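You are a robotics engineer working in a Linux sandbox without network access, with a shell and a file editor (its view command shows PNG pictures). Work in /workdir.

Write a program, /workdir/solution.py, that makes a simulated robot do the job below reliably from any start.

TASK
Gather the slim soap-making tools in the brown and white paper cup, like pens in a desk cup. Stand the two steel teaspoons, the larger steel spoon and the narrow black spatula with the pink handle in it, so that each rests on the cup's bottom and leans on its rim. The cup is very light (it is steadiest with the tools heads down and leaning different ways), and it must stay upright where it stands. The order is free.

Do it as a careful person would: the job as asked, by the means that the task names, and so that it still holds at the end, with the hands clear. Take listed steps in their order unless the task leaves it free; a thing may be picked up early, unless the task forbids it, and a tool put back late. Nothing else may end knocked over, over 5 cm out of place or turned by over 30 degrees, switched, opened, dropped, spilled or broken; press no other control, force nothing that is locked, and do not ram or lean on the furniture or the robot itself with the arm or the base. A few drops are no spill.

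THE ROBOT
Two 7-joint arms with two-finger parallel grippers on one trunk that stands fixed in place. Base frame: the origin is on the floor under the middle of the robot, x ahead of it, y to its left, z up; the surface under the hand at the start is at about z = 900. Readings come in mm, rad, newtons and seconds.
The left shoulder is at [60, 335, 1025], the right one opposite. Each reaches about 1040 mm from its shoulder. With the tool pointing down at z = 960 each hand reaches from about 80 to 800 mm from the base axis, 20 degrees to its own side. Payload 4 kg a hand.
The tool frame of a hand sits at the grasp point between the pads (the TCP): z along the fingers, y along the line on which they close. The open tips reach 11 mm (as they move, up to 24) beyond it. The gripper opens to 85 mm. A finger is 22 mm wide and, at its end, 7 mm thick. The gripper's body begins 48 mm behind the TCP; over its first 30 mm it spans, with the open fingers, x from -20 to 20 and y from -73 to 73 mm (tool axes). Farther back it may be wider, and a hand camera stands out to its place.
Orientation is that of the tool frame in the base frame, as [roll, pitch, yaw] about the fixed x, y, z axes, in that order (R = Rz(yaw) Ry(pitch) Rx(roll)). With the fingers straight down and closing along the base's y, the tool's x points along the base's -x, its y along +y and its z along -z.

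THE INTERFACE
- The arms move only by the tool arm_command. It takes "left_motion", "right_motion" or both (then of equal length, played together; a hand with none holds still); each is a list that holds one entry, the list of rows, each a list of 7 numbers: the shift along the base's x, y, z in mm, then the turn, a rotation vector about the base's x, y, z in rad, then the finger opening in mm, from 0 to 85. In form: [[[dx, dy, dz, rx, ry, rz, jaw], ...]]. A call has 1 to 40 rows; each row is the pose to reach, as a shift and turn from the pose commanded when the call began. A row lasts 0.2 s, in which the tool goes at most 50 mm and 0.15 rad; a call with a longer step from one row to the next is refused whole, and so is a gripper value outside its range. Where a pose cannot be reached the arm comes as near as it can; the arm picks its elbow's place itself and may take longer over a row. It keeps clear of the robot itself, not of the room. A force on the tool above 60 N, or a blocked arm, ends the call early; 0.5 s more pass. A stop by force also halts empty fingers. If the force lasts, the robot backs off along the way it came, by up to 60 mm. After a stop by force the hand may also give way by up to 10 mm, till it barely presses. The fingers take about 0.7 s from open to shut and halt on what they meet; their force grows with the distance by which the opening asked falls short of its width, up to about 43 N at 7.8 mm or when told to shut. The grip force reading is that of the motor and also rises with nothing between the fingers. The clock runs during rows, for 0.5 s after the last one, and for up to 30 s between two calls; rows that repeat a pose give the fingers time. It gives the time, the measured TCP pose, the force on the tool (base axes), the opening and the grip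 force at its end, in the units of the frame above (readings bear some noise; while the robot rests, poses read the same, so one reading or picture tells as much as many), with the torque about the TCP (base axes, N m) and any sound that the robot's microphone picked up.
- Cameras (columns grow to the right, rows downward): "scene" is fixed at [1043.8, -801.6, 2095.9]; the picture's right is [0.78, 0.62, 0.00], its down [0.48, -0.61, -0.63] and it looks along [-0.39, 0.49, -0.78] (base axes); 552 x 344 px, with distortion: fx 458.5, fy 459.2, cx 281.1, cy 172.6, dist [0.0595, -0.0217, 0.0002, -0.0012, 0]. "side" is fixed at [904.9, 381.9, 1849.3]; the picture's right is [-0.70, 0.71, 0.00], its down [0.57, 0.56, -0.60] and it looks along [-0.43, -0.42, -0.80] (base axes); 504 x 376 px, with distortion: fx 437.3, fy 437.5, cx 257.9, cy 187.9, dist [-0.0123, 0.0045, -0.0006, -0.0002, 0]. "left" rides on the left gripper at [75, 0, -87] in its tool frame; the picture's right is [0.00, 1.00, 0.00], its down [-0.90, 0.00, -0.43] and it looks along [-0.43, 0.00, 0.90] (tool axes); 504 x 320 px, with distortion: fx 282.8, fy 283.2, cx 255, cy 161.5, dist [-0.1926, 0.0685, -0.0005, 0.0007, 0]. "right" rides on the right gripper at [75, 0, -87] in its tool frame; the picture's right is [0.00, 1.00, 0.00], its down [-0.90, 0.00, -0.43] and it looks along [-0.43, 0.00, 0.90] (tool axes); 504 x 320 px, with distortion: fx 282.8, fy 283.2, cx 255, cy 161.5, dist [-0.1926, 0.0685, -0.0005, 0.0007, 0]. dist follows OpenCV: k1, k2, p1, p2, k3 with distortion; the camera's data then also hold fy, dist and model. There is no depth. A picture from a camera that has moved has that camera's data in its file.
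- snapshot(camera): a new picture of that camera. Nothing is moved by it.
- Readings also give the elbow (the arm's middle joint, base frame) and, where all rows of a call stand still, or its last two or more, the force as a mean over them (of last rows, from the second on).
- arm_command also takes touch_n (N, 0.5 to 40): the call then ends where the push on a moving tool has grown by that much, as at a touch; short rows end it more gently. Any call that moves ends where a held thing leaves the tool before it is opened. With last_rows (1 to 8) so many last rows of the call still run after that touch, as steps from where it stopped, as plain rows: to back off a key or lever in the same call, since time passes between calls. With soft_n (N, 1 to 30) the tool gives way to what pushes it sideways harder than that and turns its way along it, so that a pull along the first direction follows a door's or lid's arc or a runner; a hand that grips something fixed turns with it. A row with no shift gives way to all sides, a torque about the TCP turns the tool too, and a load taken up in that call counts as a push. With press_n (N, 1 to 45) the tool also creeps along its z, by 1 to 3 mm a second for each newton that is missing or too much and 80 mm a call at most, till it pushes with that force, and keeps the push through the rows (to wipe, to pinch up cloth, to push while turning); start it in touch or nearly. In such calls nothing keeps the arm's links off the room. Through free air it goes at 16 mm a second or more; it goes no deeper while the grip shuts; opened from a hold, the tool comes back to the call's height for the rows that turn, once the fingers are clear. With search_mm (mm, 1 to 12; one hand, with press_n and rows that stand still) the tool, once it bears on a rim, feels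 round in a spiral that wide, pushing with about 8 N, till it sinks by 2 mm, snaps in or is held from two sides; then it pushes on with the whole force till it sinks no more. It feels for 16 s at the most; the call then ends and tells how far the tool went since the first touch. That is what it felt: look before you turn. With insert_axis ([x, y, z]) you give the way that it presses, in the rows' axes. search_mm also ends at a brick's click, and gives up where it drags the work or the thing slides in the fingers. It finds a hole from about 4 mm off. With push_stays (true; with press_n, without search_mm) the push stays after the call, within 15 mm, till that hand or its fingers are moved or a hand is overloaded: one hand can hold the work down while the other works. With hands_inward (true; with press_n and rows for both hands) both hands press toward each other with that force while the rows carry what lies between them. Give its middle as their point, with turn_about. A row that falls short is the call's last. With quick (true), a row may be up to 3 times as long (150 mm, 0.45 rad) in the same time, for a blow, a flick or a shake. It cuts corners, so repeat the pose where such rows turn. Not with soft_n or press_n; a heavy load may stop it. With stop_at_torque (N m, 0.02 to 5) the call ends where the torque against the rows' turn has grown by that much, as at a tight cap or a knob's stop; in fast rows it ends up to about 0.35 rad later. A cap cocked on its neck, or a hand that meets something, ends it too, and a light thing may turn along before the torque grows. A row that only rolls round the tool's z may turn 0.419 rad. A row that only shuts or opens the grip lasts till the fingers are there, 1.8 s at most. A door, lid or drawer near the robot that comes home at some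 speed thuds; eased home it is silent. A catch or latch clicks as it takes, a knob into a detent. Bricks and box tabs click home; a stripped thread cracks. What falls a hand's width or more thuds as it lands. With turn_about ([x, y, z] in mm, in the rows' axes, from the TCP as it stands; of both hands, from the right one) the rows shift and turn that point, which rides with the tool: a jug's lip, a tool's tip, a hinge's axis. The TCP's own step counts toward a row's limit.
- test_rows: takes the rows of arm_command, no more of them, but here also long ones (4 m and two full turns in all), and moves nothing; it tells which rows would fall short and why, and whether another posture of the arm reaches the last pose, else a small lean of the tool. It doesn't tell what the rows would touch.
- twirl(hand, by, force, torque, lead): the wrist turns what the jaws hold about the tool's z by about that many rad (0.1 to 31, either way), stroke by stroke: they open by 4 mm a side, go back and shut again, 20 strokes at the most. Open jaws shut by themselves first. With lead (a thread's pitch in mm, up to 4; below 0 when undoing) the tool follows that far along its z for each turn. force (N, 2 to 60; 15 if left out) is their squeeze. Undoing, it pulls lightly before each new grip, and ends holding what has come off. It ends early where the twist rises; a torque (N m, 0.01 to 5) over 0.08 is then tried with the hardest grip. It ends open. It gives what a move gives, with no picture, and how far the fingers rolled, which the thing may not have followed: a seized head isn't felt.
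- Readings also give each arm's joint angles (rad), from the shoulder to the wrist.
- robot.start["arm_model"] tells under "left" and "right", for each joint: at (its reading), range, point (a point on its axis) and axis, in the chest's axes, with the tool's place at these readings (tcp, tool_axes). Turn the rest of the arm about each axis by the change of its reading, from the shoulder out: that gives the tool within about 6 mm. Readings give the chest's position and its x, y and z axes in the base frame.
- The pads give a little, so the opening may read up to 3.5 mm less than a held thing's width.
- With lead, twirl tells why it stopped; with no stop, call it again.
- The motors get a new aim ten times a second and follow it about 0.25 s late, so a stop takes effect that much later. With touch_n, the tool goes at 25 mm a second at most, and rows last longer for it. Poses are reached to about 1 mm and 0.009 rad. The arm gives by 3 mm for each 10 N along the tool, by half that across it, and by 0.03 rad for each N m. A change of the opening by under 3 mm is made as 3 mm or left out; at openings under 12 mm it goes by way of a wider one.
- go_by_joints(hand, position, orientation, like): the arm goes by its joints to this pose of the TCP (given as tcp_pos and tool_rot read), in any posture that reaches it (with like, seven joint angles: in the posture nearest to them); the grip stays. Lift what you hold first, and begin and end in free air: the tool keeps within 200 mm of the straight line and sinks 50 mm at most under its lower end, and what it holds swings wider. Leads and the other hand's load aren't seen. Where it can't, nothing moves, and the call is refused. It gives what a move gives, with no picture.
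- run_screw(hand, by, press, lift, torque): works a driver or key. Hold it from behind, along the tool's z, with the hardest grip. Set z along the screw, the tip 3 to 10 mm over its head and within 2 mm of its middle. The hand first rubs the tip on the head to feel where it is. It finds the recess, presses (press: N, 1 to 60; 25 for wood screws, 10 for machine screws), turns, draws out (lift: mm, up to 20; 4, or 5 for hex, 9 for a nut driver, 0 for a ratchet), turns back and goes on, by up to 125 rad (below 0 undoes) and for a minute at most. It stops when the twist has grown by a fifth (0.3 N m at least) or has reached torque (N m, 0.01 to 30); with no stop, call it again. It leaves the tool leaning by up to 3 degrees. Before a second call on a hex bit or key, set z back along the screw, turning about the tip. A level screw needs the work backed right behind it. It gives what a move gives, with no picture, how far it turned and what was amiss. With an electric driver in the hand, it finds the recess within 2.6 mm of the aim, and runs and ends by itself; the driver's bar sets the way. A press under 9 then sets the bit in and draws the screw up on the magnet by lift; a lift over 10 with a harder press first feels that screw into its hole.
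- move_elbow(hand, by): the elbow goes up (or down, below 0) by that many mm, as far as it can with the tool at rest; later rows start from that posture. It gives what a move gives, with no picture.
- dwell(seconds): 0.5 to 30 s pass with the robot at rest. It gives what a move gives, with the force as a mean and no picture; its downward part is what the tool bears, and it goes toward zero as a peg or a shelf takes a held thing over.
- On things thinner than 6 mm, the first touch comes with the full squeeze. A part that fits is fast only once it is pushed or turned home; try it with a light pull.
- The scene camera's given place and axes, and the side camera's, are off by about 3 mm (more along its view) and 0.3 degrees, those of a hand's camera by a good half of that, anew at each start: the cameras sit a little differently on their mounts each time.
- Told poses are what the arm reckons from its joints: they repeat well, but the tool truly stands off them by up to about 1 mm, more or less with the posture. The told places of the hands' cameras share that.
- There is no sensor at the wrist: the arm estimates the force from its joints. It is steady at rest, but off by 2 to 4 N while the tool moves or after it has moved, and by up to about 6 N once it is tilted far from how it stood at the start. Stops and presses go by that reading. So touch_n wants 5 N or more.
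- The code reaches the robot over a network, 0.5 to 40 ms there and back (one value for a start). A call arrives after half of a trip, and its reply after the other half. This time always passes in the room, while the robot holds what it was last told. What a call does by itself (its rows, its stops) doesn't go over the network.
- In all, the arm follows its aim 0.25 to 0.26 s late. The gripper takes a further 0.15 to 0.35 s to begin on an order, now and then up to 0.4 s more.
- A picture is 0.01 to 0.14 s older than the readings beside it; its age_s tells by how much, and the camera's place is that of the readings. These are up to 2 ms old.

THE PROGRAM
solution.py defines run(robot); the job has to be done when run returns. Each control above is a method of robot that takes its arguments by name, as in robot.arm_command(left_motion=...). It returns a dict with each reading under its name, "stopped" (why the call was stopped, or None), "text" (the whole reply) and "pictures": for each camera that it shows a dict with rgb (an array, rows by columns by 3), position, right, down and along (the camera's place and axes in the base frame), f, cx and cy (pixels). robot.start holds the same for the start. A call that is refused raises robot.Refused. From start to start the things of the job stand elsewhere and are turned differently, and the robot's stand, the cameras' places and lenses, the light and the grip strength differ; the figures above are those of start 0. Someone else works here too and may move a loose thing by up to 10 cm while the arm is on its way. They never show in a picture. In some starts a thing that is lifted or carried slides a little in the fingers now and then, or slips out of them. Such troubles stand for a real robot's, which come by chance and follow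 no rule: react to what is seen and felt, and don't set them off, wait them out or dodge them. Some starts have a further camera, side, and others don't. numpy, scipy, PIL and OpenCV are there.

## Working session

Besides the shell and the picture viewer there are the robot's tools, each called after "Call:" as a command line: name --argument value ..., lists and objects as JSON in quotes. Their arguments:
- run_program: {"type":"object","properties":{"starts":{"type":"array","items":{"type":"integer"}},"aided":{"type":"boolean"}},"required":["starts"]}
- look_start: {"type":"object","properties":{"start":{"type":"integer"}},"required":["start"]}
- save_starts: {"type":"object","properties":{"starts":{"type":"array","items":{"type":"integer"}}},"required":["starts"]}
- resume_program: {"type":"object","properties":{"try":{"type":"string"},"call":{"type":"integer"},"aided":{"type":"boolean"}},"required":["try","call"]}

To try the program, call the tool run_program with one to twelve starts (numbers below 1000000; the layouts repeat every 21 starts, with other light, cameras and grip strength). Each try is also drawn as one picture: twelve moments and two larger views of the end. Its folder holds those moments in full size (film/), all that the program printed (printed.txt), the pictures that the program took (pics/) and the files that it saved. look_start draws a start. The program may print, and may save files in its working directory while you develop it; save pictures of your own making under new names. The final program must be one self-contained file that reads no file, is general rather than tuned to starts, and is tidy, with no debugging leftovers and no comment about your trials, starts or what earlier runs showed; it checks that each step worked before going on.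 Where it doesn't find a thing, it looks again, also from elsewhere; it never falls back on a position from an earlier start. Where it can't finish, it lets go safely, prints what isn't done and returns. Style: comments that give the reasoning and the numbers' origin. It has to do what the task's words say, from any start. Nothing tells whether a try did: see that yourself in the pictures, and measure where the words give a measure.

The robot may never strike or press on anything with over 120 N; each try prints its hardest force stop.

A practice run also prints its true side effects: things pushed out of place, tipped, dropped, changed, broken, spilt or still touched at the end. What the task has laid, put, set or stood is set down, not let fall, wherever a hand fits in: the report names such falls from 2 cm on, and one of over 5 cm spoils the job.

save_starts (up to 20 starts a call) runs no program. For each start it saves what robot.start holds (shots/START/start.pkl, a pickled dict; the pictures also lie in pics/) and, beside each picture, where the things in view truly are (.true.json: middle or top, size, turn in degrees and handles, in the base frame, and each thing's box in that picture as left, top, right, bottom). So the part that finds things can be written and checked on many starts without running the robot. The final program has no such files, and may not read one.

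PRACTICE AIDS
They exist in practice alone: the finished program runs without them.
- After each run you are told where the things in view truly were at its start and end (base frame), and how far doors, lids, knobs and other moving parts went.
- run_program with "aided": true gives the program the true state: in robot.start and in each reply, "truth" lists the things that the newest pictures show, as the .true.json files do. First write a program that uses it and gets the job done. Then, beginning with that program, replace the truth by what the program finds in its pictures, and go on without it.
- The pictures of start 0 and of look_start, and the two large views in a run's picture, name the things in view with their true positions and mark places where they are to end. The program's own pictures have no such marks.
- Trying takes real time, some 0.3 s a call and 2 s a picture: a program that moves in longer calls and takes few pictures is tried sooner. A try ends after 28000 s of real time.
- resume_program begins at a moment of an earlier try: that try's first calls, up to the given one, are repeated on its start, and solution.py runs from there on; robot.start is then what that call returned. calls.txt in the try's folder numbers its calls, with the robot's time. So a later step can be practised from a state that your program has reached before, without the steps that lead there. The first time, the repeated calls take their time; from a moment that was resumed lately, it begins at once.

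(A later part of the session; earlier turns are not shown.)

Call:
run_program --starts '[0,3,7,14]' --aided true

```text
start 0: the program ran to its end; ended at 537 s after 374 calls; force stops 0; side effects: none; picture: runs/016_start0/film.png
truly, at the start (base frame, mm): mica spoon middle [499.0, 267.0, 907.0], turned 177.0 degrees; teaspoon middle [585.0, 158.0, 907.0], turned 9.0 degrees; spoon middle [559.0, -403.0, 909.0], turned 58.0 degrees; silicone spatula middle [848.0, -112.0, 904.0], turned 54.0 degrees; used paper cup middle [483.0, 6.0, 956.0], turned 163.0 degrees
truly, at the end (base frame, mm): mica spoon middle [506.0, -13.0, 974.0], turned 158.0 degrees; teaspoon middle [509.0, 13.0, 973.0], turned 170.0 degrees; spoon middle [451.0, 16.0, 998.0], turned -25.0 degrees; silicone spatula middle [630.0, -301.0, 904.0], turned 90.0 degrees; used paper cup middle [483.0, 6.0, 956.0], turned 163.0 degrees; nozzle cap middle [704.0, -632.0, 1061.0], turned -70.0 degrees; digital scale tare button middle [694.0, 380.0, 919.0], slid to -0.0 (shut 0.0, open 2.0); titanium dioxide bottle middle [704.0, -632.0, 975.0], turned -70.0 degrees
truly, parts that move: digital scale tare button slides from 0 (shut) to 2 (open) mm: -0 at the start, -0 to -0 on the way, -0 at the end; timer dial turns from 0 (shut) to 355 (open) degrees: 0 at the start, 0 to 0 on the way, 0 at the end
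the teaspoon is no longer where it was
the spatula is no longer where it was
the spatula is no longer where it was
the spatula is no longer where it was
the spatula is no longer where it was
the spatula is no longer where it was
the spatula is no longer where it was
the spatula is no longer where it was
Not done: a spatula does not stand in the cup.

start 3: the program ran to its end; ended at 453 s after 340 calls; force stops 0; side effects: none; picture: runs/016_start3/film.png
truly, at the start (base frame, mm): mica spoon middle [669.0, -6.0, 907.0], turned -7.0 degrees; used cup top [886.0, 0.0, 905.0], turned -123.0 degrees; teaspoon middle [629.0, 86.0, 907.0], turned -16.0 degrees; spoon middle [606.0, -186.0, 909.0], turned -173.0 degrees; silicone spatula middle [610.0, -323.0, 904.0], turned 149.0 degrees; used paper cup middle [886.0, 0.0, 956.0], turned -123.0 degrees
truly, at the end (base frame, mm): mica spoon middle [899.0, 21.0, 969.0], turned 163.0 degrees; used cup top [875.0, 12.0, 905.0], turned -119.0 degrees; teaspoon middle [890.0, -6.0, 971.0], turned 171.0 degrees; spoon middle [898.0, 7.0, 986.0], turned 171.0 degrees; silicone spatula middle [888.0, -22.0, 1021.0], turned -49.0 degrees; used paper cup middle [875.0, 12.0, 956.0], turned -119.0 degrees; nozzle cap middle [754.0, -582.0, 1061.0], turned -70.0 degrees
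truly, parts that move: digital scale tare button slides from 0 (shut) to 2 (open) mm: -0 at the start, -0 to -0 on the way, -0 at the end; timer dial turns from 0 (shut) to 355 (open) degrees: 0 at the start, 0 to 0 on the way, 0 at the end
the teaspoon slipped out of the fingers
the larger spoon slipped out of the fingers
the larger spoon slipped out of the fingers
the larger spoon slipped out of the fingers
the spatula is no longer where it was
the spatula is no longer where it was
the spatula is no longer where it was
the spatula has moved

start 7: the program ran to its end; ended at 323 s after 211 calls; force stops 0; side effects: none; picture: runs/016_start7/film.png
truly, at the start (base frame, mm): mica spoon middle [387.0, 193.0, 907.0], turned -160.0 degrees; used cup top [750.0, -26.0, 905.0], turned 177.0 degrees; teaspoon middle [641.0, 115.0, 907.0], turned -51.0 degrees; spoon middle [522.0, -41.0, 909.0], turned 40.0 degrees; silicone spatula middle [414.0, -420.0, 904.0], turned -128.0 degrees; used paper cup middle [750.0, -26.0, 956.0], turned 177.0 degrees
truly, at the end (base frame, mm): mica spoon middle [771.0, -31.0, 973.0], turned -164.0 degrees; used cup top [744.0, -26.0, 905.0], turned 178.0 degrees; teaspoon middle [770.0, -11.0, 973.0], turned -174.0 degrees; spoon middle [756.0, -47.0, 988.0], turned 137.0 degrees; silicone spatula middle [754.0, 8.0, 1019.0], turned 78.0 degrees; used paper cup middle [744.0, -26.0, 956.0], turned 178.0 degrees; nozzle cap middle [654.0, -632.0, 1061.0], turned -70.0 degrees; titanium dioxide bottle middle [654.0, -632.0, 975.0], turned -70.0 degrees; digital scale tare button middle [644.0, 380.0, 919.0], slid to -0.0 (shut 0.0, open 2.0)
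truly, parts that move: digital scale tare button slides from 0 (shut) to 2 (open) mm: -0 at the start, -0 to -0 on the way, -0 at the end; timer dial turns from 0 (shut) to 355 (open) degrees: 0 at the start, 0 to 0 on the way, 0 at the end
the teaspoon is no longer where it was
the fingers did not close on the handle of the teaspoon

start 14: the program ran to its end; ended at 580 s after 378 calls; force stops 0; side effects: dessert spoon on the floor; picture: runs/016_start14/film.png
truly, at the start (base frame, mm): mica spoon middle [509.0, 224.0, 907.0], turned 83.0 degrees; used cup top [791.0, 127.0, 905.0], turned -161.0 degrees; teaspoon middle [399.0, 178.0, 907.0], turned 107.0 degrees; spoon middle [389.0, -125.0, 909.0], turned -96.0 degrees; silicone spatula middle [655.0, -173.0, 904.0], turned -136.0 degrees; used paper cup middle [791.0, 127.0, 956.0], turned -161.0 degrees
truly, at the end (base frame, mm): mica spoon middle [821.0, 127.0, 974.0], turned -179.0 degrees; teaspoon middle [800.0, 148.0, 971.0], turned -94.0 degrees; spoon middle [272.0, 297.0, 10.0], turned 151.0 degrees; silicone spatula middle [807.0, 97.0, 1021.0], turned -52.0 degrees; used paper cup middle [791.0, 127.0, 956.0], turned -161.0 degrees; nozzle cap middle [654.0, -582.0, 1061.0], turned -70.0 degrees; titanium dioxide bottle middle [654.0, -582.0, 975.0], turned -70.0 degrees; digital scale tare button middle [644.0, 430.0, 919.0], slid to -0.0 (shut 0.0, open 2.0)
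truly, parts that move: digital scale tare button slides from 0 (shut) to 2 (open) mm: -0 at the start, -0 to -0 on the way, -0 at the end; timer dial turns from 0 (shut) to 355 (open) degrees: 0 at the start, 0 to 0 on the way, 0 at the end; blender speed dial turns from 0 (shut) to 120 (open) degrees: 60 at the start, 60 to 60 on the way, 60 at the end
the teaspoon slipped out of the fingers
the teaspoon is no longer where it was
the fingers did not close on the handle of the teaspoon
the teaspoon has moved
the fingers did not close on the handle of the teaspoon
the teaspoon is no longer where it was
the teaspoon slipped out of the fingers
the larger spoon slipped out of the fingers
the larger spoon slipped out of the fingers
the larger spoon slipped out of the fingers
Not done: a larger spoon does not stand in the cup.
```

```bash
cd /workdir; python dev/lg.py '016*'
```

```text
== 016_start0
 survey 46.3
 46.3 teaspoon 0.08 right 32 W(0.2,[7.6, -58.2, -176.3],#14) [the teaspoon is no longer where it was #14]
 71.6 teaspoon 5.28 left 26 REGRASP 0.95 left -1.0 W(0.65,[-4.3, -0.2, 0.1],#19) shut 7.2 -4,+0,+0/+1
 108.7 teaspoon 0.17 right 32 shut 8.4 -0,+1,-0/-0 pre -1,+0,+1/-0 held +1,-0,+0/+0 over +0,+0,+1/-0 down 0.04 +0,+0,+0/-0 new 0.3 cup [483, 6] feet [-2]
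 159.8 teaspoon 0.1 left 32 shut 8.4 -1,+1,+0/-0 pre -0,+1,+1/-0 held +1,+1,+0/+1 over +1,-0,+0/+1 down -0.2 +1,+0,+0/+1 new 0.3 cup [483, 6] feet [-2, -3]
 203.1 larger spoon 0.04 right 38 shut 10.6 -0,+0,-1/-0 pre -0,+0,-0/+0 held +1,+0,+0/-0 over +2,-0,-1/+1 down -0.1 +1,+0,-1/-0 new 0.18 cup [483, 6] feet [-2, -3, -1]
 245.0 spatula inf left 35 REGRASP 2.16 right -42.0 shut 12.5 +2,-1,+0/-0
 276.4 spatula 0.38 right 35 W(0.51,[0.4, -18.0, -0.1],#60) W(0.52,[0.4, -19.9, -0.0],#61) W(0.56,[0.7, -3.8, 0.3],#62) W(0.56,[0.7, -3.7, 0.3],#63) W(0.46,[0.8, 3.0, 0.6],#64) W(0.46,[0.9, 3.2, 0.6],#65) [the spatula is no longer where it was #65]
 310.1 spatula 0.64 right 35 W(0.57,[0.5, -3.6, 0.2],#67) W(0.57,[0.5, -3.6, 0.2],#68) W(0.45,[1.1, 3.4, 0.4],#69) [the spatula is no longer where it was #69]
 333.7 spatula 0.49 right 35 W(0.56,[0.6, -3.8, 0.2],#71) W(0.56,[0.6, -3.7, 0.2],#72) W(0.45,[0.7, 2.0, -1.0],#73) [the spatula is no longer where it was #73]
 356.0 spatula 0.49 right 35 REGRASP 0.94 right 15.0 W(0.47,[0.6, -0.6, 0.7],#77) W(0.48,[0.6, -0.7, 0.7],#78) shut 12.5 -1,-0,-0/-0
 386.3 spatula 0.8 right 35 W(0.56,[0.7, -3.5, 0.1],#80) W(0.54,[0.6, -3.5, 0.1],#81) W(0.45,[0.6, 1.8, -1.2],#82) [the spatula is no longer where it was #82]
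 403.5 spatula 0.75 right 35 W(0.57,[0.4, -3.8, 0.2],#84) W(0.56,[0.7, -4.0, 0.2],#85) W(0.46,[0.6, 1.9, -1.1],#86) W(0.47,[0.5, 1.6, -1.1],#87) W(0.56,[0.6, -3.9, 0.1],#88) W(0.55,[0.7, -3.5, 0.1],#89) W(0.46,[0.9, 3.2, 0.4],#90) [the spatula is no longer where it was #90]
 430.5 spatula 0.69 right 35 REGRASP 0.89 right 15.0 W(0.48,[-0.2, -1.0, -0.7],#94) W(0.48,[-0.4, -1.1, -0.7],#95) shut 12.5 -1,-0,-1/-0
 461.3 spatula 0.71 right 35 W(0.58,[0.7, -3.5, 0.6],#97) W(0.56,[1.0, -3.4, 0.7],#98) W(0.46,[0.8, 2.3, -0.6],#99) [the spatula is no longer where it was #99]
 479.8 spatula 0.49 right 35 W(0.45,[1.0, 3.4, 1.1],#103) [the spatula is no longer where it was #103]
 503.7 spatula 0.95 right 29 REGRASP 0.96 right 15.0 W(0.46,[0.5, 1.5, -0.3],#107) W(0.46,[0.5, 1.7, -0.4],#108) shut 12.5 +1,+0,-0/-0 [END real 596 cup [483.0, 6.0] tilt 0 | mica r30 az-40 z69 foot-2 t81 | teas r27 az15 z68 foot-3 t77 | spoo r34 az163 z93 foot-1 t105]
== 016_start14
 survey 47.5
 47.5 teaspoon 0.62 right 26 shut 8.6 +1,+1,+1/-0 [the teaspoon slipped out of the fingers #19]
 81.4 teaspoon 0.82 right 26 W(0.06,[-76.0, -62.2, 0.7],#20) [the teaspoon is no longer where it was #20]
 95.5 teaspoon 0.72 left 26 shut 8.6 -0,+0,-1/+13 pre +0,-0,-1/+2 held +1,-0,+1/+0 over +1,-1,-0/+0 down -0.35 +2,-0,-0/-0 new 0.3 cup [791, 127] feet [-2]
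 156.7 teaspoon 0.22 right 26 [missed 2.7 #37] [the fingers did not close on the handle of the teaspoon #37]
 177.6 teaspoon 0.26 right 26 [the teaspoon has moved #39]
 183.5 teaspoon 0.56 right 26 [missed 2.7 #44] [the fingers did not close on the handle of the teaspoon #44]
 199.8 teaspoon 0.56 right 32 REGRASP 0.83 left -12.0 W(0.48,[2.8, -1.4, -3.7],#45) W(0.44,[1.8, -0.9, -2.2],#47) [the teaspoon is no longer where it was #47]
 229.9 teaspoon 0.57 right 32 shut 8.6 -1,+0,+1/+18 pre -2,-0,+0/+3 held -2,-0,+1/+1 over -2,+1,+2/-3 new 0.23 cup [791, 127] feet [-2, -4]
 280.4 larger spoon 0.45 left 38 shut 10.9 -1,-0,-1/-0 [the larger spoon slipped out of the fingers #64]
 320.2 larger spoon 0.39 left 38 shut 10.9 +0,-0,-1/+14 [the larger spoon slipped out of the fingers #71]
 350.0 larger spoon 0.67 left 38 shut 10.9 -1,-1,-0/+15 [the larger spoon slipped out of the fingers #77]
 529.2 spatula 0.21 right 29 W(0.49,[-2.3, -2.6, -0.9],#112) W(0.49,[-2.2, -2.5, -0.7],#113) shut 14.4 +4,+1,+0/-0 pre +0,-0,-4/+4 held +2,-1,-1/-1 CUPERR [0.1, -2.7] over +1,+0,+0/-2 down 0.28 +1,-0,-0/-2 CUPERR [-0.5, -2.7] new 0.3 cup [791, 127] feet [-2, -4, -1] [END real 700 cup [791.0, 127.0] tilt 0 | mica r30 az0 z69 foot-2 t81 | teas r23 az67 z66 foot-4 t74 | sili r34 az-62 z116 foot-1 t91]
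== 016_start3
 survey 47.8
 47.8 teaspoon 0.21 left 26 shut 8.3 +0,+0,-1/-0 pre -1,-1,-3/+4 held +1,-1,-1/-0 CUPERR [-1.8, -2.6] over +2,-1,+0/+0 down 0.57 -1,+0,-0/-0 CUPERR [-1.7, -2.2] new 0.3 cup [886, 0] feet [-2]
 100.2 teaspoon 0.47 right 26 shut 8.3 +0,+0,+0/-0 [the teaspoon slipped out of the fingers #29]
 129.1 teaspoon 0.68 right 26 W(0.61,[-0.6, -5.1, -1.3],#31) W(0.57,[-0.5, -5.9, -1.6],#32) W(0.57,[-0.5, -5.9, -1.6],#33) W(0.52,[0.5, -4.3, -2.3],#34) W(0.56,[-0.9, -5.7, -1.0],#35) shut 8.3 +5,-0,+2/+176 [REFUSED go_by_joints it found no way there; nothing moved] pre +3,-0,-3/+57 held +2,-0,+2/+50 CUPERR [-3.4, -0.8] over +0,+0,+3/-8 down 0.08 +1,-0,+2/+15 CUPERR [-2.9, -0.6] new 0.29 cup [886, 0] feet [-2, -2]
 167.5 larger spoon inf left 38 REGRASP 0.96 right -1.0 shut 9.1 -0,-0,+1/+1 [the larger spoon slipped out of the fingers #47]
 196.8 larger spoon inf left 38 REGRASP 0.97 right -12.0 shut 8.8 -2,+0,+0/+3 [the larger spoon slipped out of the fingers #53]
 233.2 larger spoon inf left 38 REGRASP 0.97 right -1.0 shut 9.1 +0,-0,+1/+4 [the larger spoon slipped out of the fingers #59]
 266.1 larger spoon 0.27 left 38 shut 10.9 -0,-0,-1/+14 [REFUSED go_by_joints it found no way there; nothing moved] pre +0,-1,-1/+2 held -4,-1,+4/-4 over -5,-1,+6/-8 down -0.16 -5,-0,+8/-11 new 0.26 cup [871, 13] feet [-4, -4, -7]
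 316.4 spatula 0.08 right 35 W(0.52,[8.9, -5.2, 0.1],#73) W(0.54,[13.1, -7.9, -0.2],#74) W(0.55,[9.1, -5.5, -0.1],#77) W(0.56,[12.9, -7.8, -0.1],#78) W(0.57,[-3.4, 2.0, 0.2],#80) W(0.44,[-4.0, 3.1, 0.3],#81) [the spatula is no longer where it was #81]
 346.7 spatula 0.24 right 35 W(0.54,[-2.9, 2.2, 0.2],#84) W(0.45,[-3.7, 2.6, 0.2],#85) [the spatula is no longer where it was #85]
 365.4 spatula 0.09 right 35 W(0.43,[-3.7, 2.9, 0.1],#89) [the spatula is no longer where it was #89]
 384.1 spatula 0.15 right 35 REGRASP 0.66 right 15.0 W(0.57,[3.3, -2.5, 0.5],#93) W(0.59,[8.7, -5.7, 0.5],#94) W(0.61,[10.5, -6.7, 0.5],#98) W(0.59,[9.5, -5.7, 0.5],#101) W(0.6,[16.1, -9.8, 0.5],#102) W(0.66,[19.3, -12.0, 0.3],#103) W(0.66,[21.4, -13.4, 0.2],#104) [the spatula has moved #104]
 407.1 spatula 0.32 right 35 W(0.56,[19.5, -11.8, 0.1],#105) W(0.57,[22.5, -13.8, 0.1],#106) W(0.52,[24.6, -14.6, 0.3],#107) W(0.5,[20.2, -12.0, 0.3],#108) shut 13.6 -24,+1,+1/-0 pre -37,-0,-4/+7 held -12,-0,-3/-4 CUPERR [-4.2, -0.7] over -11,+0,-3/-4 down 2.83 -10,-0,-3/-4 CUPERR [-5.1, -0.8] new 0.3 cup [875, 12] feet [-4, -4, -6, 5] [END real 523 cup [875.0, 12.0] tilt 0 | mica r26 az21 z64 foot-4 t114 | teas r23 
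== 016_start7
 survey 45.2
 45.2 teaspoon 1.11 left 26 W(0.09,[-50.5, 74.5, 10.6],#14) [the teaspoon is no longer where it was #14]
 71.8 teaspoon 15.01 left 38 REGRASP 8.62 left -12.0 shut 7.1 -0,-0,+0/+3
 104.4 teaspoon 0.43 right 32 [missed 0.0 #24] [the fingers did not close on the handle of the teaspoon #24]
 125.9 teaspoon 0.28 right 32 shut 8.5 -1,-1,+0/-0 pre -2,+0,-0/+1 held -0,+0,+0/+1 over +1,-1,-0/+1 down -0.73 +1,-1,-0/+2 new 0.3 cup [750, -26] feet [-3]
 168.4 teaspoon 0.47 left 26 shut 8.5 +0,-0,+0/+5 pre -0,+0,+1/+1 held +0,+1,+0/+2 over +1,+1,-0/+2 down -0.15 +0,+1,-0/+2 new 0.3 cup [750, -26] feet [-3, -3]
 208.1 larger spoon 0.17 left 38 shut 10.9 -0,-0,+0/-0 pre -4,+1,-3/+4 held +2,+1,-1/+1 over +2,+1,-2/+1 down -0.31 +2,+1,-2/+1 new 0.24 cup [750, -26] feet [-3, -3, -2]
 265.2 spatula 0.27 right 35 W(0.5,[-2.6, -2.8, 0.1],#59) W(0.48,[-2.7, -2.7, 0.1],#60) shut 14.3 +5,-0,+0/-0 pre -4,-0,-3/+4 held +1,-0,+1/-2 over +1,-0,+1/-2 down -0.26 +1,-0,+0/-2 new 0.3 cup [744, -26] feet [-3, -3, -9, -2] [END real 389 cup [744.0, -26.0] tilt 0 | mica r27 az-10 z68 foot-3 t78 | teas r30 az30 z68 foot-3 t80 | spoo r24 az-60 z83 foot-9 t66 | sili r35 az74 z114 foot-2 t83]
```

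```bash
cd /workdir && ls dev runs | head -100 && wc -l dev/*.py && cat dev/build.sh && cat dev/a_shapes.py
```

```text
dev:
a_shapes.py
b_old.txt
b_vision.py
build.sh
c_arm.py
common.py
core.py
d_plan.py
data.py
e_job.py
exp1.py
exp2.py
exp3.py
exp_base.py
geo0.py
held.py
kin0.py
lg.py
lg.sh
m.png
m2.png
mont.py
o1.txt
o2.txt
opt.py
opt2.py
reach.py
scenes0.png
scenes1.png
t1.py
t10.py
t11.py
t12.py
t13.py
t14.py
t15.py
t16.py
t17.py
t18.py
t19.py
t2.py
t20.py
t3.py
t4.py
t5.py
t6.py
t7.py
t8.py
t9.py
tol.py
v0.py
z_dev.py

runs:
003_start0
004_start0
005_start0
006_start0
007_start10
008_start1
008_start10
008_start14
008_start2
008_start3
008_start7
009_start2
010_start2
011_start0
011_start15
011_start3
011_start4
011_start5
011_start8
012_start0
012_start2
013_start0
013_start14
013_start3
013_start7
014_start2
014_start3
015_start7
016_start0
016_start14
016_start3
016_start7
   131 dev/a_shapes.py
   239 dev/b_vision.py
   180 dev/c_arm.py
    36 dev/common.py
  1241 dev/core.py
   306 dev/d_plan.py
    29 dev/data.py
   385 dev/e_job.py
    36 dev/exp1.py
    37 dev/exp2.py
    34 dev/exp3.py
    92 dev/exp_base.py
    43 dev/geo0.py
    25 dev/held.py
    37 dev/kin0.py
    30 dev/lg.py
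    15 dev/mont.py
    31 dev/opt.py
    32 dev/opt2.py
    27 dev/reach.py
    13 dev/t1.py
    11 dev/t10.py
    26 dev/t11.py
    18 dev/t12.py
    38 dev/t13.py
    20 dev/t14.py
    20 dev/t15.py
    19 dev/t16.py
    14 dev/t17.py
    17 dev/t18.py
    15 dev/t19.py
    17 dev/t2.py
    28 dev/t20.py
    36 dev/t3.py
    35 dev/t4.py
    13 dev/t5.py
     8 dev/t6.py
    16 dev/t7.py
     8 dev/t8.py
    22 dev/t9.py
    19 dev/tol.py
    53 dev/v0.py
    71 dev/z_dev.py
  3523 total
cd /workdir/dev; cat a_shapes.py b_vision.py c_arm.py d_plan.py e_job.py > core.py; cat core.py z_dev.py > ../solution.py
import cv2
import numpy as np
from scipy import ndimage
from scipy.spatial.transform import Rotation as Rot

TABLE = 900.0
UP = np.array([0.0, 0.0, 1.0])
CAMERA_PLACE = np.array([75.0, 0.0, -87.0])
CAMERA_AXES = np.array([[0, 1, 0], [-0.902, 0, -0.431], [-0.431, 0, 0.902]])
PAD_CLEAR = 0.5
PICK_JAW = 26
TOUCH_BACK = 0.7
REGRASP_COST = 3.0


def unit(v):
    return v / np.linalg.norm(v, axis=-1, keepdims=True)


def heading(azimuth):
    """Level unit vector(s) for an azimuth in degrees."""
    a = np.radians(azimuth)
    return np.stack([np.cos(a), np.sin(a), 0 * a], -1)


def bearing(v):
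    return np.degrees(np.arctan2(v[..., 1], v[..., 0]))


def wrap(degrees):
    return (degrees + 180) % 360 - 180


def pose(p, R=np.eye(3)):
    """4 x 4 pose(s) from position(s) and rotation matrix or matrices."""
    p = np.asarray(p, float)
    T = np.zeros(np.broadcast_shapes(p.shape[:-1], R.shape[:-2]) + (4, 4))
    T[..., :3, :3], T[..., :3, 3], T[..., 3, 3] = R, p, 1
    return T


def turn(axis, degrees):
    return Rot.from_rotvec(np.radians(degrees)[..., None] * np.eye(3)['xyz'.index(axis)]).as_matrix()


def flat(spot):
    """Pose(s) of a thing that lies on the table at (x, y, azimuth)."""
    spot = np.asarray(spot, float)
    return pose(spot * [1, 1, 0] + TABLE * UP, turn('z', spot[..., 2]))


def apply(T, points):
    return points @ np.swapaxes(T[..., :3, :3], -1, -2) + T[..., None, :3, 3]


def moved(T, shift):
    return pose(T[..., :3, 3] + shift, T[..., :3, :3])


def box(x, y, z, step=14):
    """Points on the faces of a box with the given spans."""
    grid = np.stack(np.meshgrid(*[np.linspace(a, b, int((b - a) / step) + 2) for a, b in (x, y, z)], indexing='ij'), -1)
    face = np.ones(grid.shape[:3], bool)
    face[1:-1, 1:-1, 1:-1] = False
    return grid[face]


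class Shape:
    """A tool as it lies: x toward its head, z up, origin on the table under its middle."""

    def __init__(self, name, profile, neck, width, holds, scale=1.0, slant=0.0):
        self.name, self.width, self.holds = name, width, holds
        self.x, self.half, self.top = np.array(profile, float).T * scale
        self.neck = neck * scale
        self.end, self.tip = self.x[0], self.x[-1]
        self.head = (self.neck + self.tip) / 2
        side = np.c_[self.x, self.half, self.top]
        ring = np.vstack([side, side[::-1] * [1, -1, 1]])
        ring[:, 0] -= slant * ring[:, 1] * (np.abs(ring[:, 0] - self.neck) < 5)
        length = np.r_[0, np.cumsum(np.linalg.norm(np.diff(ring, axis=0), axis=1))]
        along = lambda s: np.stack([np.interp(s, length, c) for c in ring.T], -1)
        s = np.linspace(1, length[-1] - 1, 140)
        self.outline = along(s)
        self.outward = unit(np.cross(UP, along(s + 1) - along(s - 1)))
        self.weight = 1 + 3 * np.abs(self.outward[:, 0])

    def across(self, x, share, beyond=0.0):
        """Points at stations x, at a share of the half width and so many mm beyond that."""
        y = np.interp(x, self.x, self.half) * share + beyond
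        return np.c_[x, y, np.interp(x, self.x, self.top)]


SPOON_PROFILE = [(-69.5, 0, 2), (-68.5, 3, 2), (-65, 4.2, 2), (-52, 4.1, 1.5), (-42, 3.8, 3), (-30, 3.2, 5.5),
                 (-15, 2.6, 8.7), (0, 2, 11.5), (15, 1.9, 13.5), (23, 2.1, 13), (25.5, 3.2, 12), (28, 6.8, 11),
                 (32, 10.7, 11), (38, 13.45, 11), (45, 14.4, 11), (52, 13.6, 11), (60, 11, 11),
                 (66, 7, 10.5), (69.5, 3, 10.5), (70.3, 0, 10.5)]
SPATULA_PROFILE = [(-117.5, 0, 5), (-116, 4.8, 5), (-111, 8.2, 5), (47.5, 5.5, 5), (47.6, 13.7, 4), (50, 15.7, 4),
                   (80, 15.7, 4), (112, 16.2, 3), (116, 14, 3), (117.5, 10, 3), (117.6, 0, 3)]
TEASPOON = Shape('teaspoon', SPOON_PROFILE, 25, 8, (-38, -10))
SPOON = Shape('larger spoon', SPOON_PROFILE, 25, 10.8, (-46, -10), 1.35)
SPATULA = Shape('spatula', SPATULA_PROFILE, 47.5, 14, (-45, 15, -30), slant=0.32)

CUP_HEIGHT, CUP_FLOOR = 112.0, 5.0
CUP_BANDS = ((23, 41), (70, 88))


def cup_wall(azimuth, height):
    """Points on the cup's outside, from its foot's middle."""
    height = np.asarray(height, float)[..., None]
    return heading(azimuth) * (30.7 + 12.5 * height / CUP_HEIGHT) + height * UP


def finger_boxes(opening):
    """One finger and its linkage as boxes in the tool frame."""
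    g = opening / 2
    tip = 24 - 13 * (opening / 85) ** 2
    parts = [((-11, 11), (g, g + 7), (tip - 38, tip)), ((-11, 11), (g + 7, g + 14), (tip - 38, tip - 7)),
             ((-19, 19), (g * 0.6, g + 20), (-50, tip - 37))]
    for t in np.linspace(0, 1, 5):
        y, z = (1 - t) * (g + 30) + t * (62 + g / 4), (1 - t) * (tip - 44) - t * 62
        parts.append(((-14, 14), (y - 18, y), (z - 12, z)))
    return parts


def hand_points(opening):
    """Points on the gripper, its camera and the wrist, in the tool frame."""
    finger = np.vstack([box(*part, step=40) for part in finger_boxes(opening)])
    wrist = [heading(np.arange(0, 360, 36.0)) * 44 + z * UP for z in range(-95, -340, -35)]
    return np.vstack([finger, finger * [1, -1, 1], box((-19, 19), (-42, 42), (-92, -48), 45), *wrist,
                      box((64, 100), (-20, 20), (-118, -82), 25), box((44, 80), (-20, 20), (-170, -130), 45),
                      box((-55, -28), (-18, 18), (-120, -78), 45)])
```

```bash
cd /workdir && cat dev/b_vision.py
```

```text
def climb(score, x, spread, rounds=12, n=120):
    """Maximise score(rows of parameters) by sampling round the best so far."""
    rng = np.random.default_rng(0)
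    x, root = np.array(x, float), np.diag(np.array(spread, float))
    for _ in range(rounds):
        tries = x + rng.normal(size=(n, len(x))) @ root.T
        best = tries[np.argsort(-score(tries))[:n // 8]] - x
        root = np.linalg.cholesky(0.8 * best.T @ best / len(best) + 0.2 * root @ root.T)
        x = x + best.mean(0)
    return x, float(score(x[None])[0])


def seen_mean(values, least=0.5):
    """Mean of the values in view (not NaN); it fades where under that share is in view."""
    return np.nansum(values, -1) / np.maximum(np.isfinite(values).sum(-1), least * values.shape[-1])


class View:
    """One picture with its camera. What the hand's own fingers hide reads as NaN."""

    def __init__(self, picture, hand=None, mount=CAMERA_PLACE, opening=None):
        self.lens = picture
        self.pos = np.array(picture['position']) if hand is None else hand[:3, 3] + hand[:3, :3] @ mount
        self.axes = np.array([picture['right'], picture['down'], picture['along']])
        rgb = cv2.GaussianBlur(picture['rgb'].astype(np.float32), (0, 0), 0.6) + 8
        hidden = np.zeros(rgb.shape[:2], np.uint8)
        if opening is not None:
            for part in finger_boxes(opening):
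                for side in (1, -1):
                    corners = self.project(apply(hand, box(*part) * [1, side, 1]))
                    cv2.fillConvexPoly(hidden, cv2.convexHull(corners.round().astype(np.int32)), 1)
        hidden = cv2.dilate(hidden, np.ones((3, 3))) > 0
        rgb /= np.median(rgb[~hidden], axis=0)
        rgb[hidden] = np.nan
        r, g, b = np.log(rgb).transpose(2, 0, 1)
        self.bright = np.log(rgb.mean(2))
        self.darkest = np.where(hidden, np.nan, cv2.erode(np.nan_to_num(self.bright), np.ones((3, 3)))).astype(np.float32)
        self.brown = np.clip(np.minimum(r - b, 2 * (g - b)), 0, 0.8) * np.clip((r - g) / 0.15, 0, 1)
        self.pink = np.clip(np.minimum(r - g, 2 * (b - g) + 0.2), 0, 0.5)
        self.colour = np.maximum(np.abs(r - g), np.abs(r - b))

    def project(self, points):
        d = (points - self.pos) @ self.axes.T
        z = np.maximum(d[..., 2], 1e-3)
        x, y = d[..., 0] / z, d[..., 1] / z
        k1, k2, p1, p2, k3 = self.lens['dist']
        r2 = np.minimum(x * x + y * y, 1.8)
        k = 1 + r2 * (k1 + r2 * (k2 + r2 * k3))
        u = self.lens['f'] * (x * k + 2 * p1 * x * y + p2 * (r2 + 2 * x * x)) + self.lens['cx']
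        v = self.lens['fy'] * (y * k + 2 * p2 * x * y + p1 * (r2 + 2 * y * y)) + self.lens['cy']
        return np.stack([u, v], -1).clip(-999, 9999).astype(np.float32)

    @staticmethod
    def pixels(image, uv):
        rows = uv.reshape(len(uv), -1, 2)
        return cv2.remap(image, rows, None, cv2.INTER_LINEAR, borderValue=np.nan).reshape(uv.shape[:-1])

    def at(self, image, points):
        return self.pixels(image, self.project(points))

    def profile(self, image, points, outward, offsets):
        """The image so many pixels outward of each point."""
        uv = self.project(points)
        way = self.project(points + outward) - uv
        way /= np.linalg.norm(way, axis=-1, keepdims=True).clip(1e-6)
        return [self.pixels(image, uv + np.float32(k) * way) for k in offsets]


def fit_mount(picture, hand, opening):
    g = opening / 2 - 0.3
    edges = [((10, g + 1.5, 9.2), (10, g + 6, 9.2), (0, 0, 1), 8), ((8, g, 9.2), (-7, g, 9.2), (0, -1, 0), 8),
             ((-10, g, 5), (-10, g, -24), (0, -1, 0), 10), ((10, g + 7, 8), (10, g + 7, 2), (0, 1, 0), 4),
             ((-10, g + 1, -26.5), (-10, g + 3, -26.5), (0, 0, -1), 4)]
    points = np.vstack([np.linspace(a, b, n) * [1, s, 1] for a, b, _, n in edges for s in (1, -1)])
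    outward = np.vstack([np.tile(o, (n, 1)) * [1, s, 1] for _, _, o, n in edges for s in (1, -1)]) @ hand[:3, :3].T
    view, error = View(picture, hand), np.zeros(3)

    def score(shifts):
        inner, outer = view.profile(view.bright, apply(hand, points - shifts[:, None]), outward, (-width, width))
        return seen_mean(np.tanh((outer - inner) / 0.7))

    for width, spread in ((4, 2.5), (1, 0.7)):
        error, _ = climb(score, error, [spread] * 3)
    return CAMERA_PLACE + error


def body_parts(view, shape, poses):
    """For handle and head: how much darker than the table on both sides they are, station by station."""
    at = lambda image, points: view.at(image, apply(poses, points))
    parts = []
    for x, shares, gap in ((np.linspace(shape.end + 4, shape.neck - 12, 14), (-0.5, 0.5), 7),
                           (np.linspace(shape.neck + 7, shape.tip - 5, 7), (-0.8, -0.4, 0.4, 0.8), 9)):
        inside = np.tanh(np.array([at(view.darkest, shape.across(x, s)) for s in shares]) / -0.5).mean(0)
        outside = np.minimum(*[at(view.bright, shape.across(x, s, s * gap)) for s in (1, -1)])
        parts.append(inside + (outside + 0.15).clip(-1, 0))
    return parts


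def body_score(view, shape, poses):
    """How well a whole dark body of this shape, with bare table round it, shows at each pose."""
    at = lambda image, points: view.at(image, apply(poses, points))
    handle, head = [seen_mean(part, 0.8).clip(1e-3) for part in body_parts(view, shape, poses)]
    ends = at(view.bright, shape.across(np.array([shape.end - 7, shape.tip + 8, shape.end - 14, shape.tip + 15]), 0))
    pink = seen_mean(at(view.pink, shape.across(np.linspace(shape.end + 8, shape.neck - 5, 12), 0)))
    return np.sqrt(handle * head) + np.nan_to_num((ends + 0.3).clip(-1, 0), nan=-0.3).mean(-1) \
        + (0.6 * pink - 0.2 if shape is SPATULA else -2 * pink)


def edges(view, shape, poses, width):
    """For each point of the outline, how well it lies on an edge that has calm background outside it."""
    points, outward = apply(poses, shape.outline), shape.outward @ np.swapaxes(poses[:, :3, :3], 1, 2)
    deep, inner, outer, far = view.profile(view.bright, points, outward, (-width - 1.5, -width, width, width + 2))
    if shape is SPATULA:
        return 0.2 + 0.8 * np.tanh(2.5 * (np.exp(outer) - np.exp(inner))) - 3 * view.profile(view.pink, points, outward, (width,))[0]
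    step = np.tanh((outer - inner) / 0.3)
    return 0.9 * np.maximum(np.abs(step), 0.7 * np.tanh(np.abs(outer - deep) / 0.3)) + 0.1 * step \
        - 0.2 * width * np.tanh(np.abs(far - outer) / 0.3)


def edge_score(view, shape, poses, width):
    return np.nan_to_num(edges(view, shape, poses, width), nan=0.2) @ shape.weight / shape.weight.sum()


def fit_tool(view, shape, spot, spread=5.0):
    """The tool's (x, y, azimuth) near a guess, also where only part of it shows, and how sure that is."""
    tries = spot + np.random.default_rng(0).normal(size=(int(60 * spread ** 2), 3)) * [spread, spread, 0.7 * spread]
    fits = []
    for spot in tries[np.argsort(-edge_score(view, shape, flat(tries), 2))[:int(spread)]]:
        spot, _ = climb(lambda s: edge_score(view, shape, flat(s), 1.5), spot, [2, 2, 1], 6, 96)
        fits.append(climb(lambda s: edge_score(view, shape, flat(s), 1), spot, [0.7, 0.7, 0.4], 6, 64))
    spot = max(fits, key=lambda fit: fit[1])[0]
    return spot, float(seen_mean(edges(view, shape, flat([spot]), 1.5), 0.3)[0])


def fit_held(view, shape, hand, grasp):
    """The grasp as the hand's own camera shows it: the tool may have slid along the pads and pitched about them."""
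    pivot = pose([apply(grasp, np.array([[-11, 0, 24]]))[0, 0], 0, 3])

    def grasps(x):
        return pivot @ pose(x[:, :3] * [1, 1, 0], turn('y', x[:, 2]) @ turn('z', x[:, 3])) @ np.linalg.inv(pivot) @ grasp

    def score(x):
        return edge_score(view, shape, hand @ np.linalg.inv(grasps(x)), width) - 0.01 * np.linalg.norm(x / usual, axis=1)

    x, usual = np.zeros(4), np.array([3, 0.6, 3, 0.6])
    for width, share in ((3, 1.3), (1.8, 0.6), (1, 0.3)):
        x, _ = climb(score, x, usual * share, 10)
    return grasps(x[None])[0]


def table_grid(step):
    x, y = np.meshgrid(np.arange(150, 1250, step), np.arange(-850, 850, step), indexing='ij')
    return np.stack([x, y, 0 * x + TABLE], -1).astype(float)


def find_tools(view):
    """What may be tools in one view, as (sureness, shape, spot): a dark head first, then a handle in any direction."""
    grid = table_grid(3)
    dark = np.nan_to_num(-view.at(view.darkest, grid + 8 * UP)).clip(0, 0.8)
    blob = ndimage.gaussian_filter(dark, 3) - ndimage.gaussian_filter(dark, 11)
    peaks = (blob == ndimage.maximum_filter(blob, 9)) & (blob > 0.12)
    azimuth = np.arange(0, 360, 3.0)
    found = []
    for head in grid[peaks][np.argsort(-blob[peaks])[:40]]:
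        for shape in (TEASPOON, SPOON, SPATULA):
            spots = np.vstack([(head - heading(azimuth) * (shape.head + slide)) * [1, 1, 0] + azimuth[:, None] * UP
                               for slide in ((-18, -6, 6, 18) if shape is SPATULA else (-5, 5))])
            scores = body_score(view, shape, flat(spots))
            if scores.max() > 0.25:
                spot, _ = climb(lambda s: body_score(view, shape, flat(s)), spots[scores.argmax()], [4, 4, 3], 5)
                spot, quality = fit_tool(view, shape, spot, 1.5)
                found.append((float(body_score(view, shape, flat([spot]))[0]) + quality, shape, spot))
    return found


def cup_score(view, places):
    """How well the brown and white bands of a cup that stands at each (x, y) show."""
    foot = np.c_[places[:, :2], np.full(len(places), TABLE)]
    azimuth = bearing(view.pos - foot)[:, None] + np.linspace(-50, 50, 7)
    at = lambda height: view.at(view.brown, foot[:, None] + cup_wall(azimuth, height))
    brown = np.minimum(at(32), at(79))
    white = np.maximum(at(55.5), at(101))
    return seen_mean(brown.clip(0, 0.5) - white, 0.8) / 0.5


def find_cup(view):
    """The likeliest place of the cup in one view, as (sureness, (x, y))."""
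    grid = table_grid(5).reshape(-1, 3)
    near = view.at(view.brown, (grid + cup_wall(bearing(view.pos - grid), 79))[:, None].reshape(220, -1, 3)).ravel() > 0.2
    if not near.any():
        return 0.0, grid[0, :2]
    places = grid[near][:30000, :2]
    place, sureness = climb(lambda p: cup_score(view, p), places[cup_score(view, places).argmax()], [3, 3], 5, 64)
    return sureness, place


def fit_cup(view, place):
    """The cup's (x, y) near a guess, from the edges of its bands and the bright line of its rim."""
    around = heading(np.arange(0, 360, 9.0))

    def score(places):
        foot = np.c_[places, np.full(len(places), TABLE)][:, None]
        facing = bearing(view.pos - foot)
        steps = []
        for band in CUP_BANDS:
            for height, way in zip(band, (-1, 1)):
                points = foot + cup_wall(facing + np.linspace(-55, 55, 15), height)
                inner, outer = view.profile(view.brown, points, way * UP, (-width, width))
                steps.append(inner - outer)
        inner, rim, outer = view.profile(view.bright, foot + 43 * around + 111.3 * UP, around, (-2, 0, 2))
        return seen_mean(np.hstack(steps), 0.8) + 0.3 * seen_mean(np.tanh((2 * rim - inner - outer) / 0.2))

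    place, _ = climb(lambda p: cup_score(view, p), place, [6, 6], 6, 64)
    for width in (2, 1):
        place, _ = climb(score, place, [width, width], 6, 64)
    return place, float(cup_score(view, place[None])[0])


def new_handle(before, after, cup, tool):
    """How much two like views differ where the tool's handle should now lean on the rim, give or take 40 degrees."""
    shape, axis = tool.shape, np.r_[cup, 0]
    handle = apply(tool.stands, shape.across(np.linspace(shape.tip - 135, shape.tip - 100, 10), 0))
    points = apply(pose(axis, turn('z', np.arange(-40, 41, 2.0))), handle - axis)
    return float(seen_mean(np.abs(after.at(after.bright, points) - before.at(before.bright, points)).clip(0, 0.3)).max())


def shade(view):
    """How much darker each pixel is than a smooth fit of the bare table's brightness."""
    y, x = np.meshgrid(*[np.linspace(-1, 1, n) for n in view.bright.shape], indexing='ij')
    terms = np.stack([x ** i * y ** j for i in range(3) for j in range(3 - i)], -1)
    grey = view.colour[::6, ::6] < 0.12
    a, b = terms[::6, ::6][grey], view.bright[::6, ::6][grey]
    fit = np.r_[np.percentile(b, 60), np.zeros(5)]
    for scale in (0.3, 0.2, 0.15, 0.1, 0.1, 0.08, 0.08):
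        weight = np.exp(-((b - a @ fit) / scale) ** 2 / 2)
        fit = np.linalg.lstsq(a * weight[:, None], b * weight, rcond=None)[0]
    return (terms @ fit - view.bright).astype(np.float32)
```

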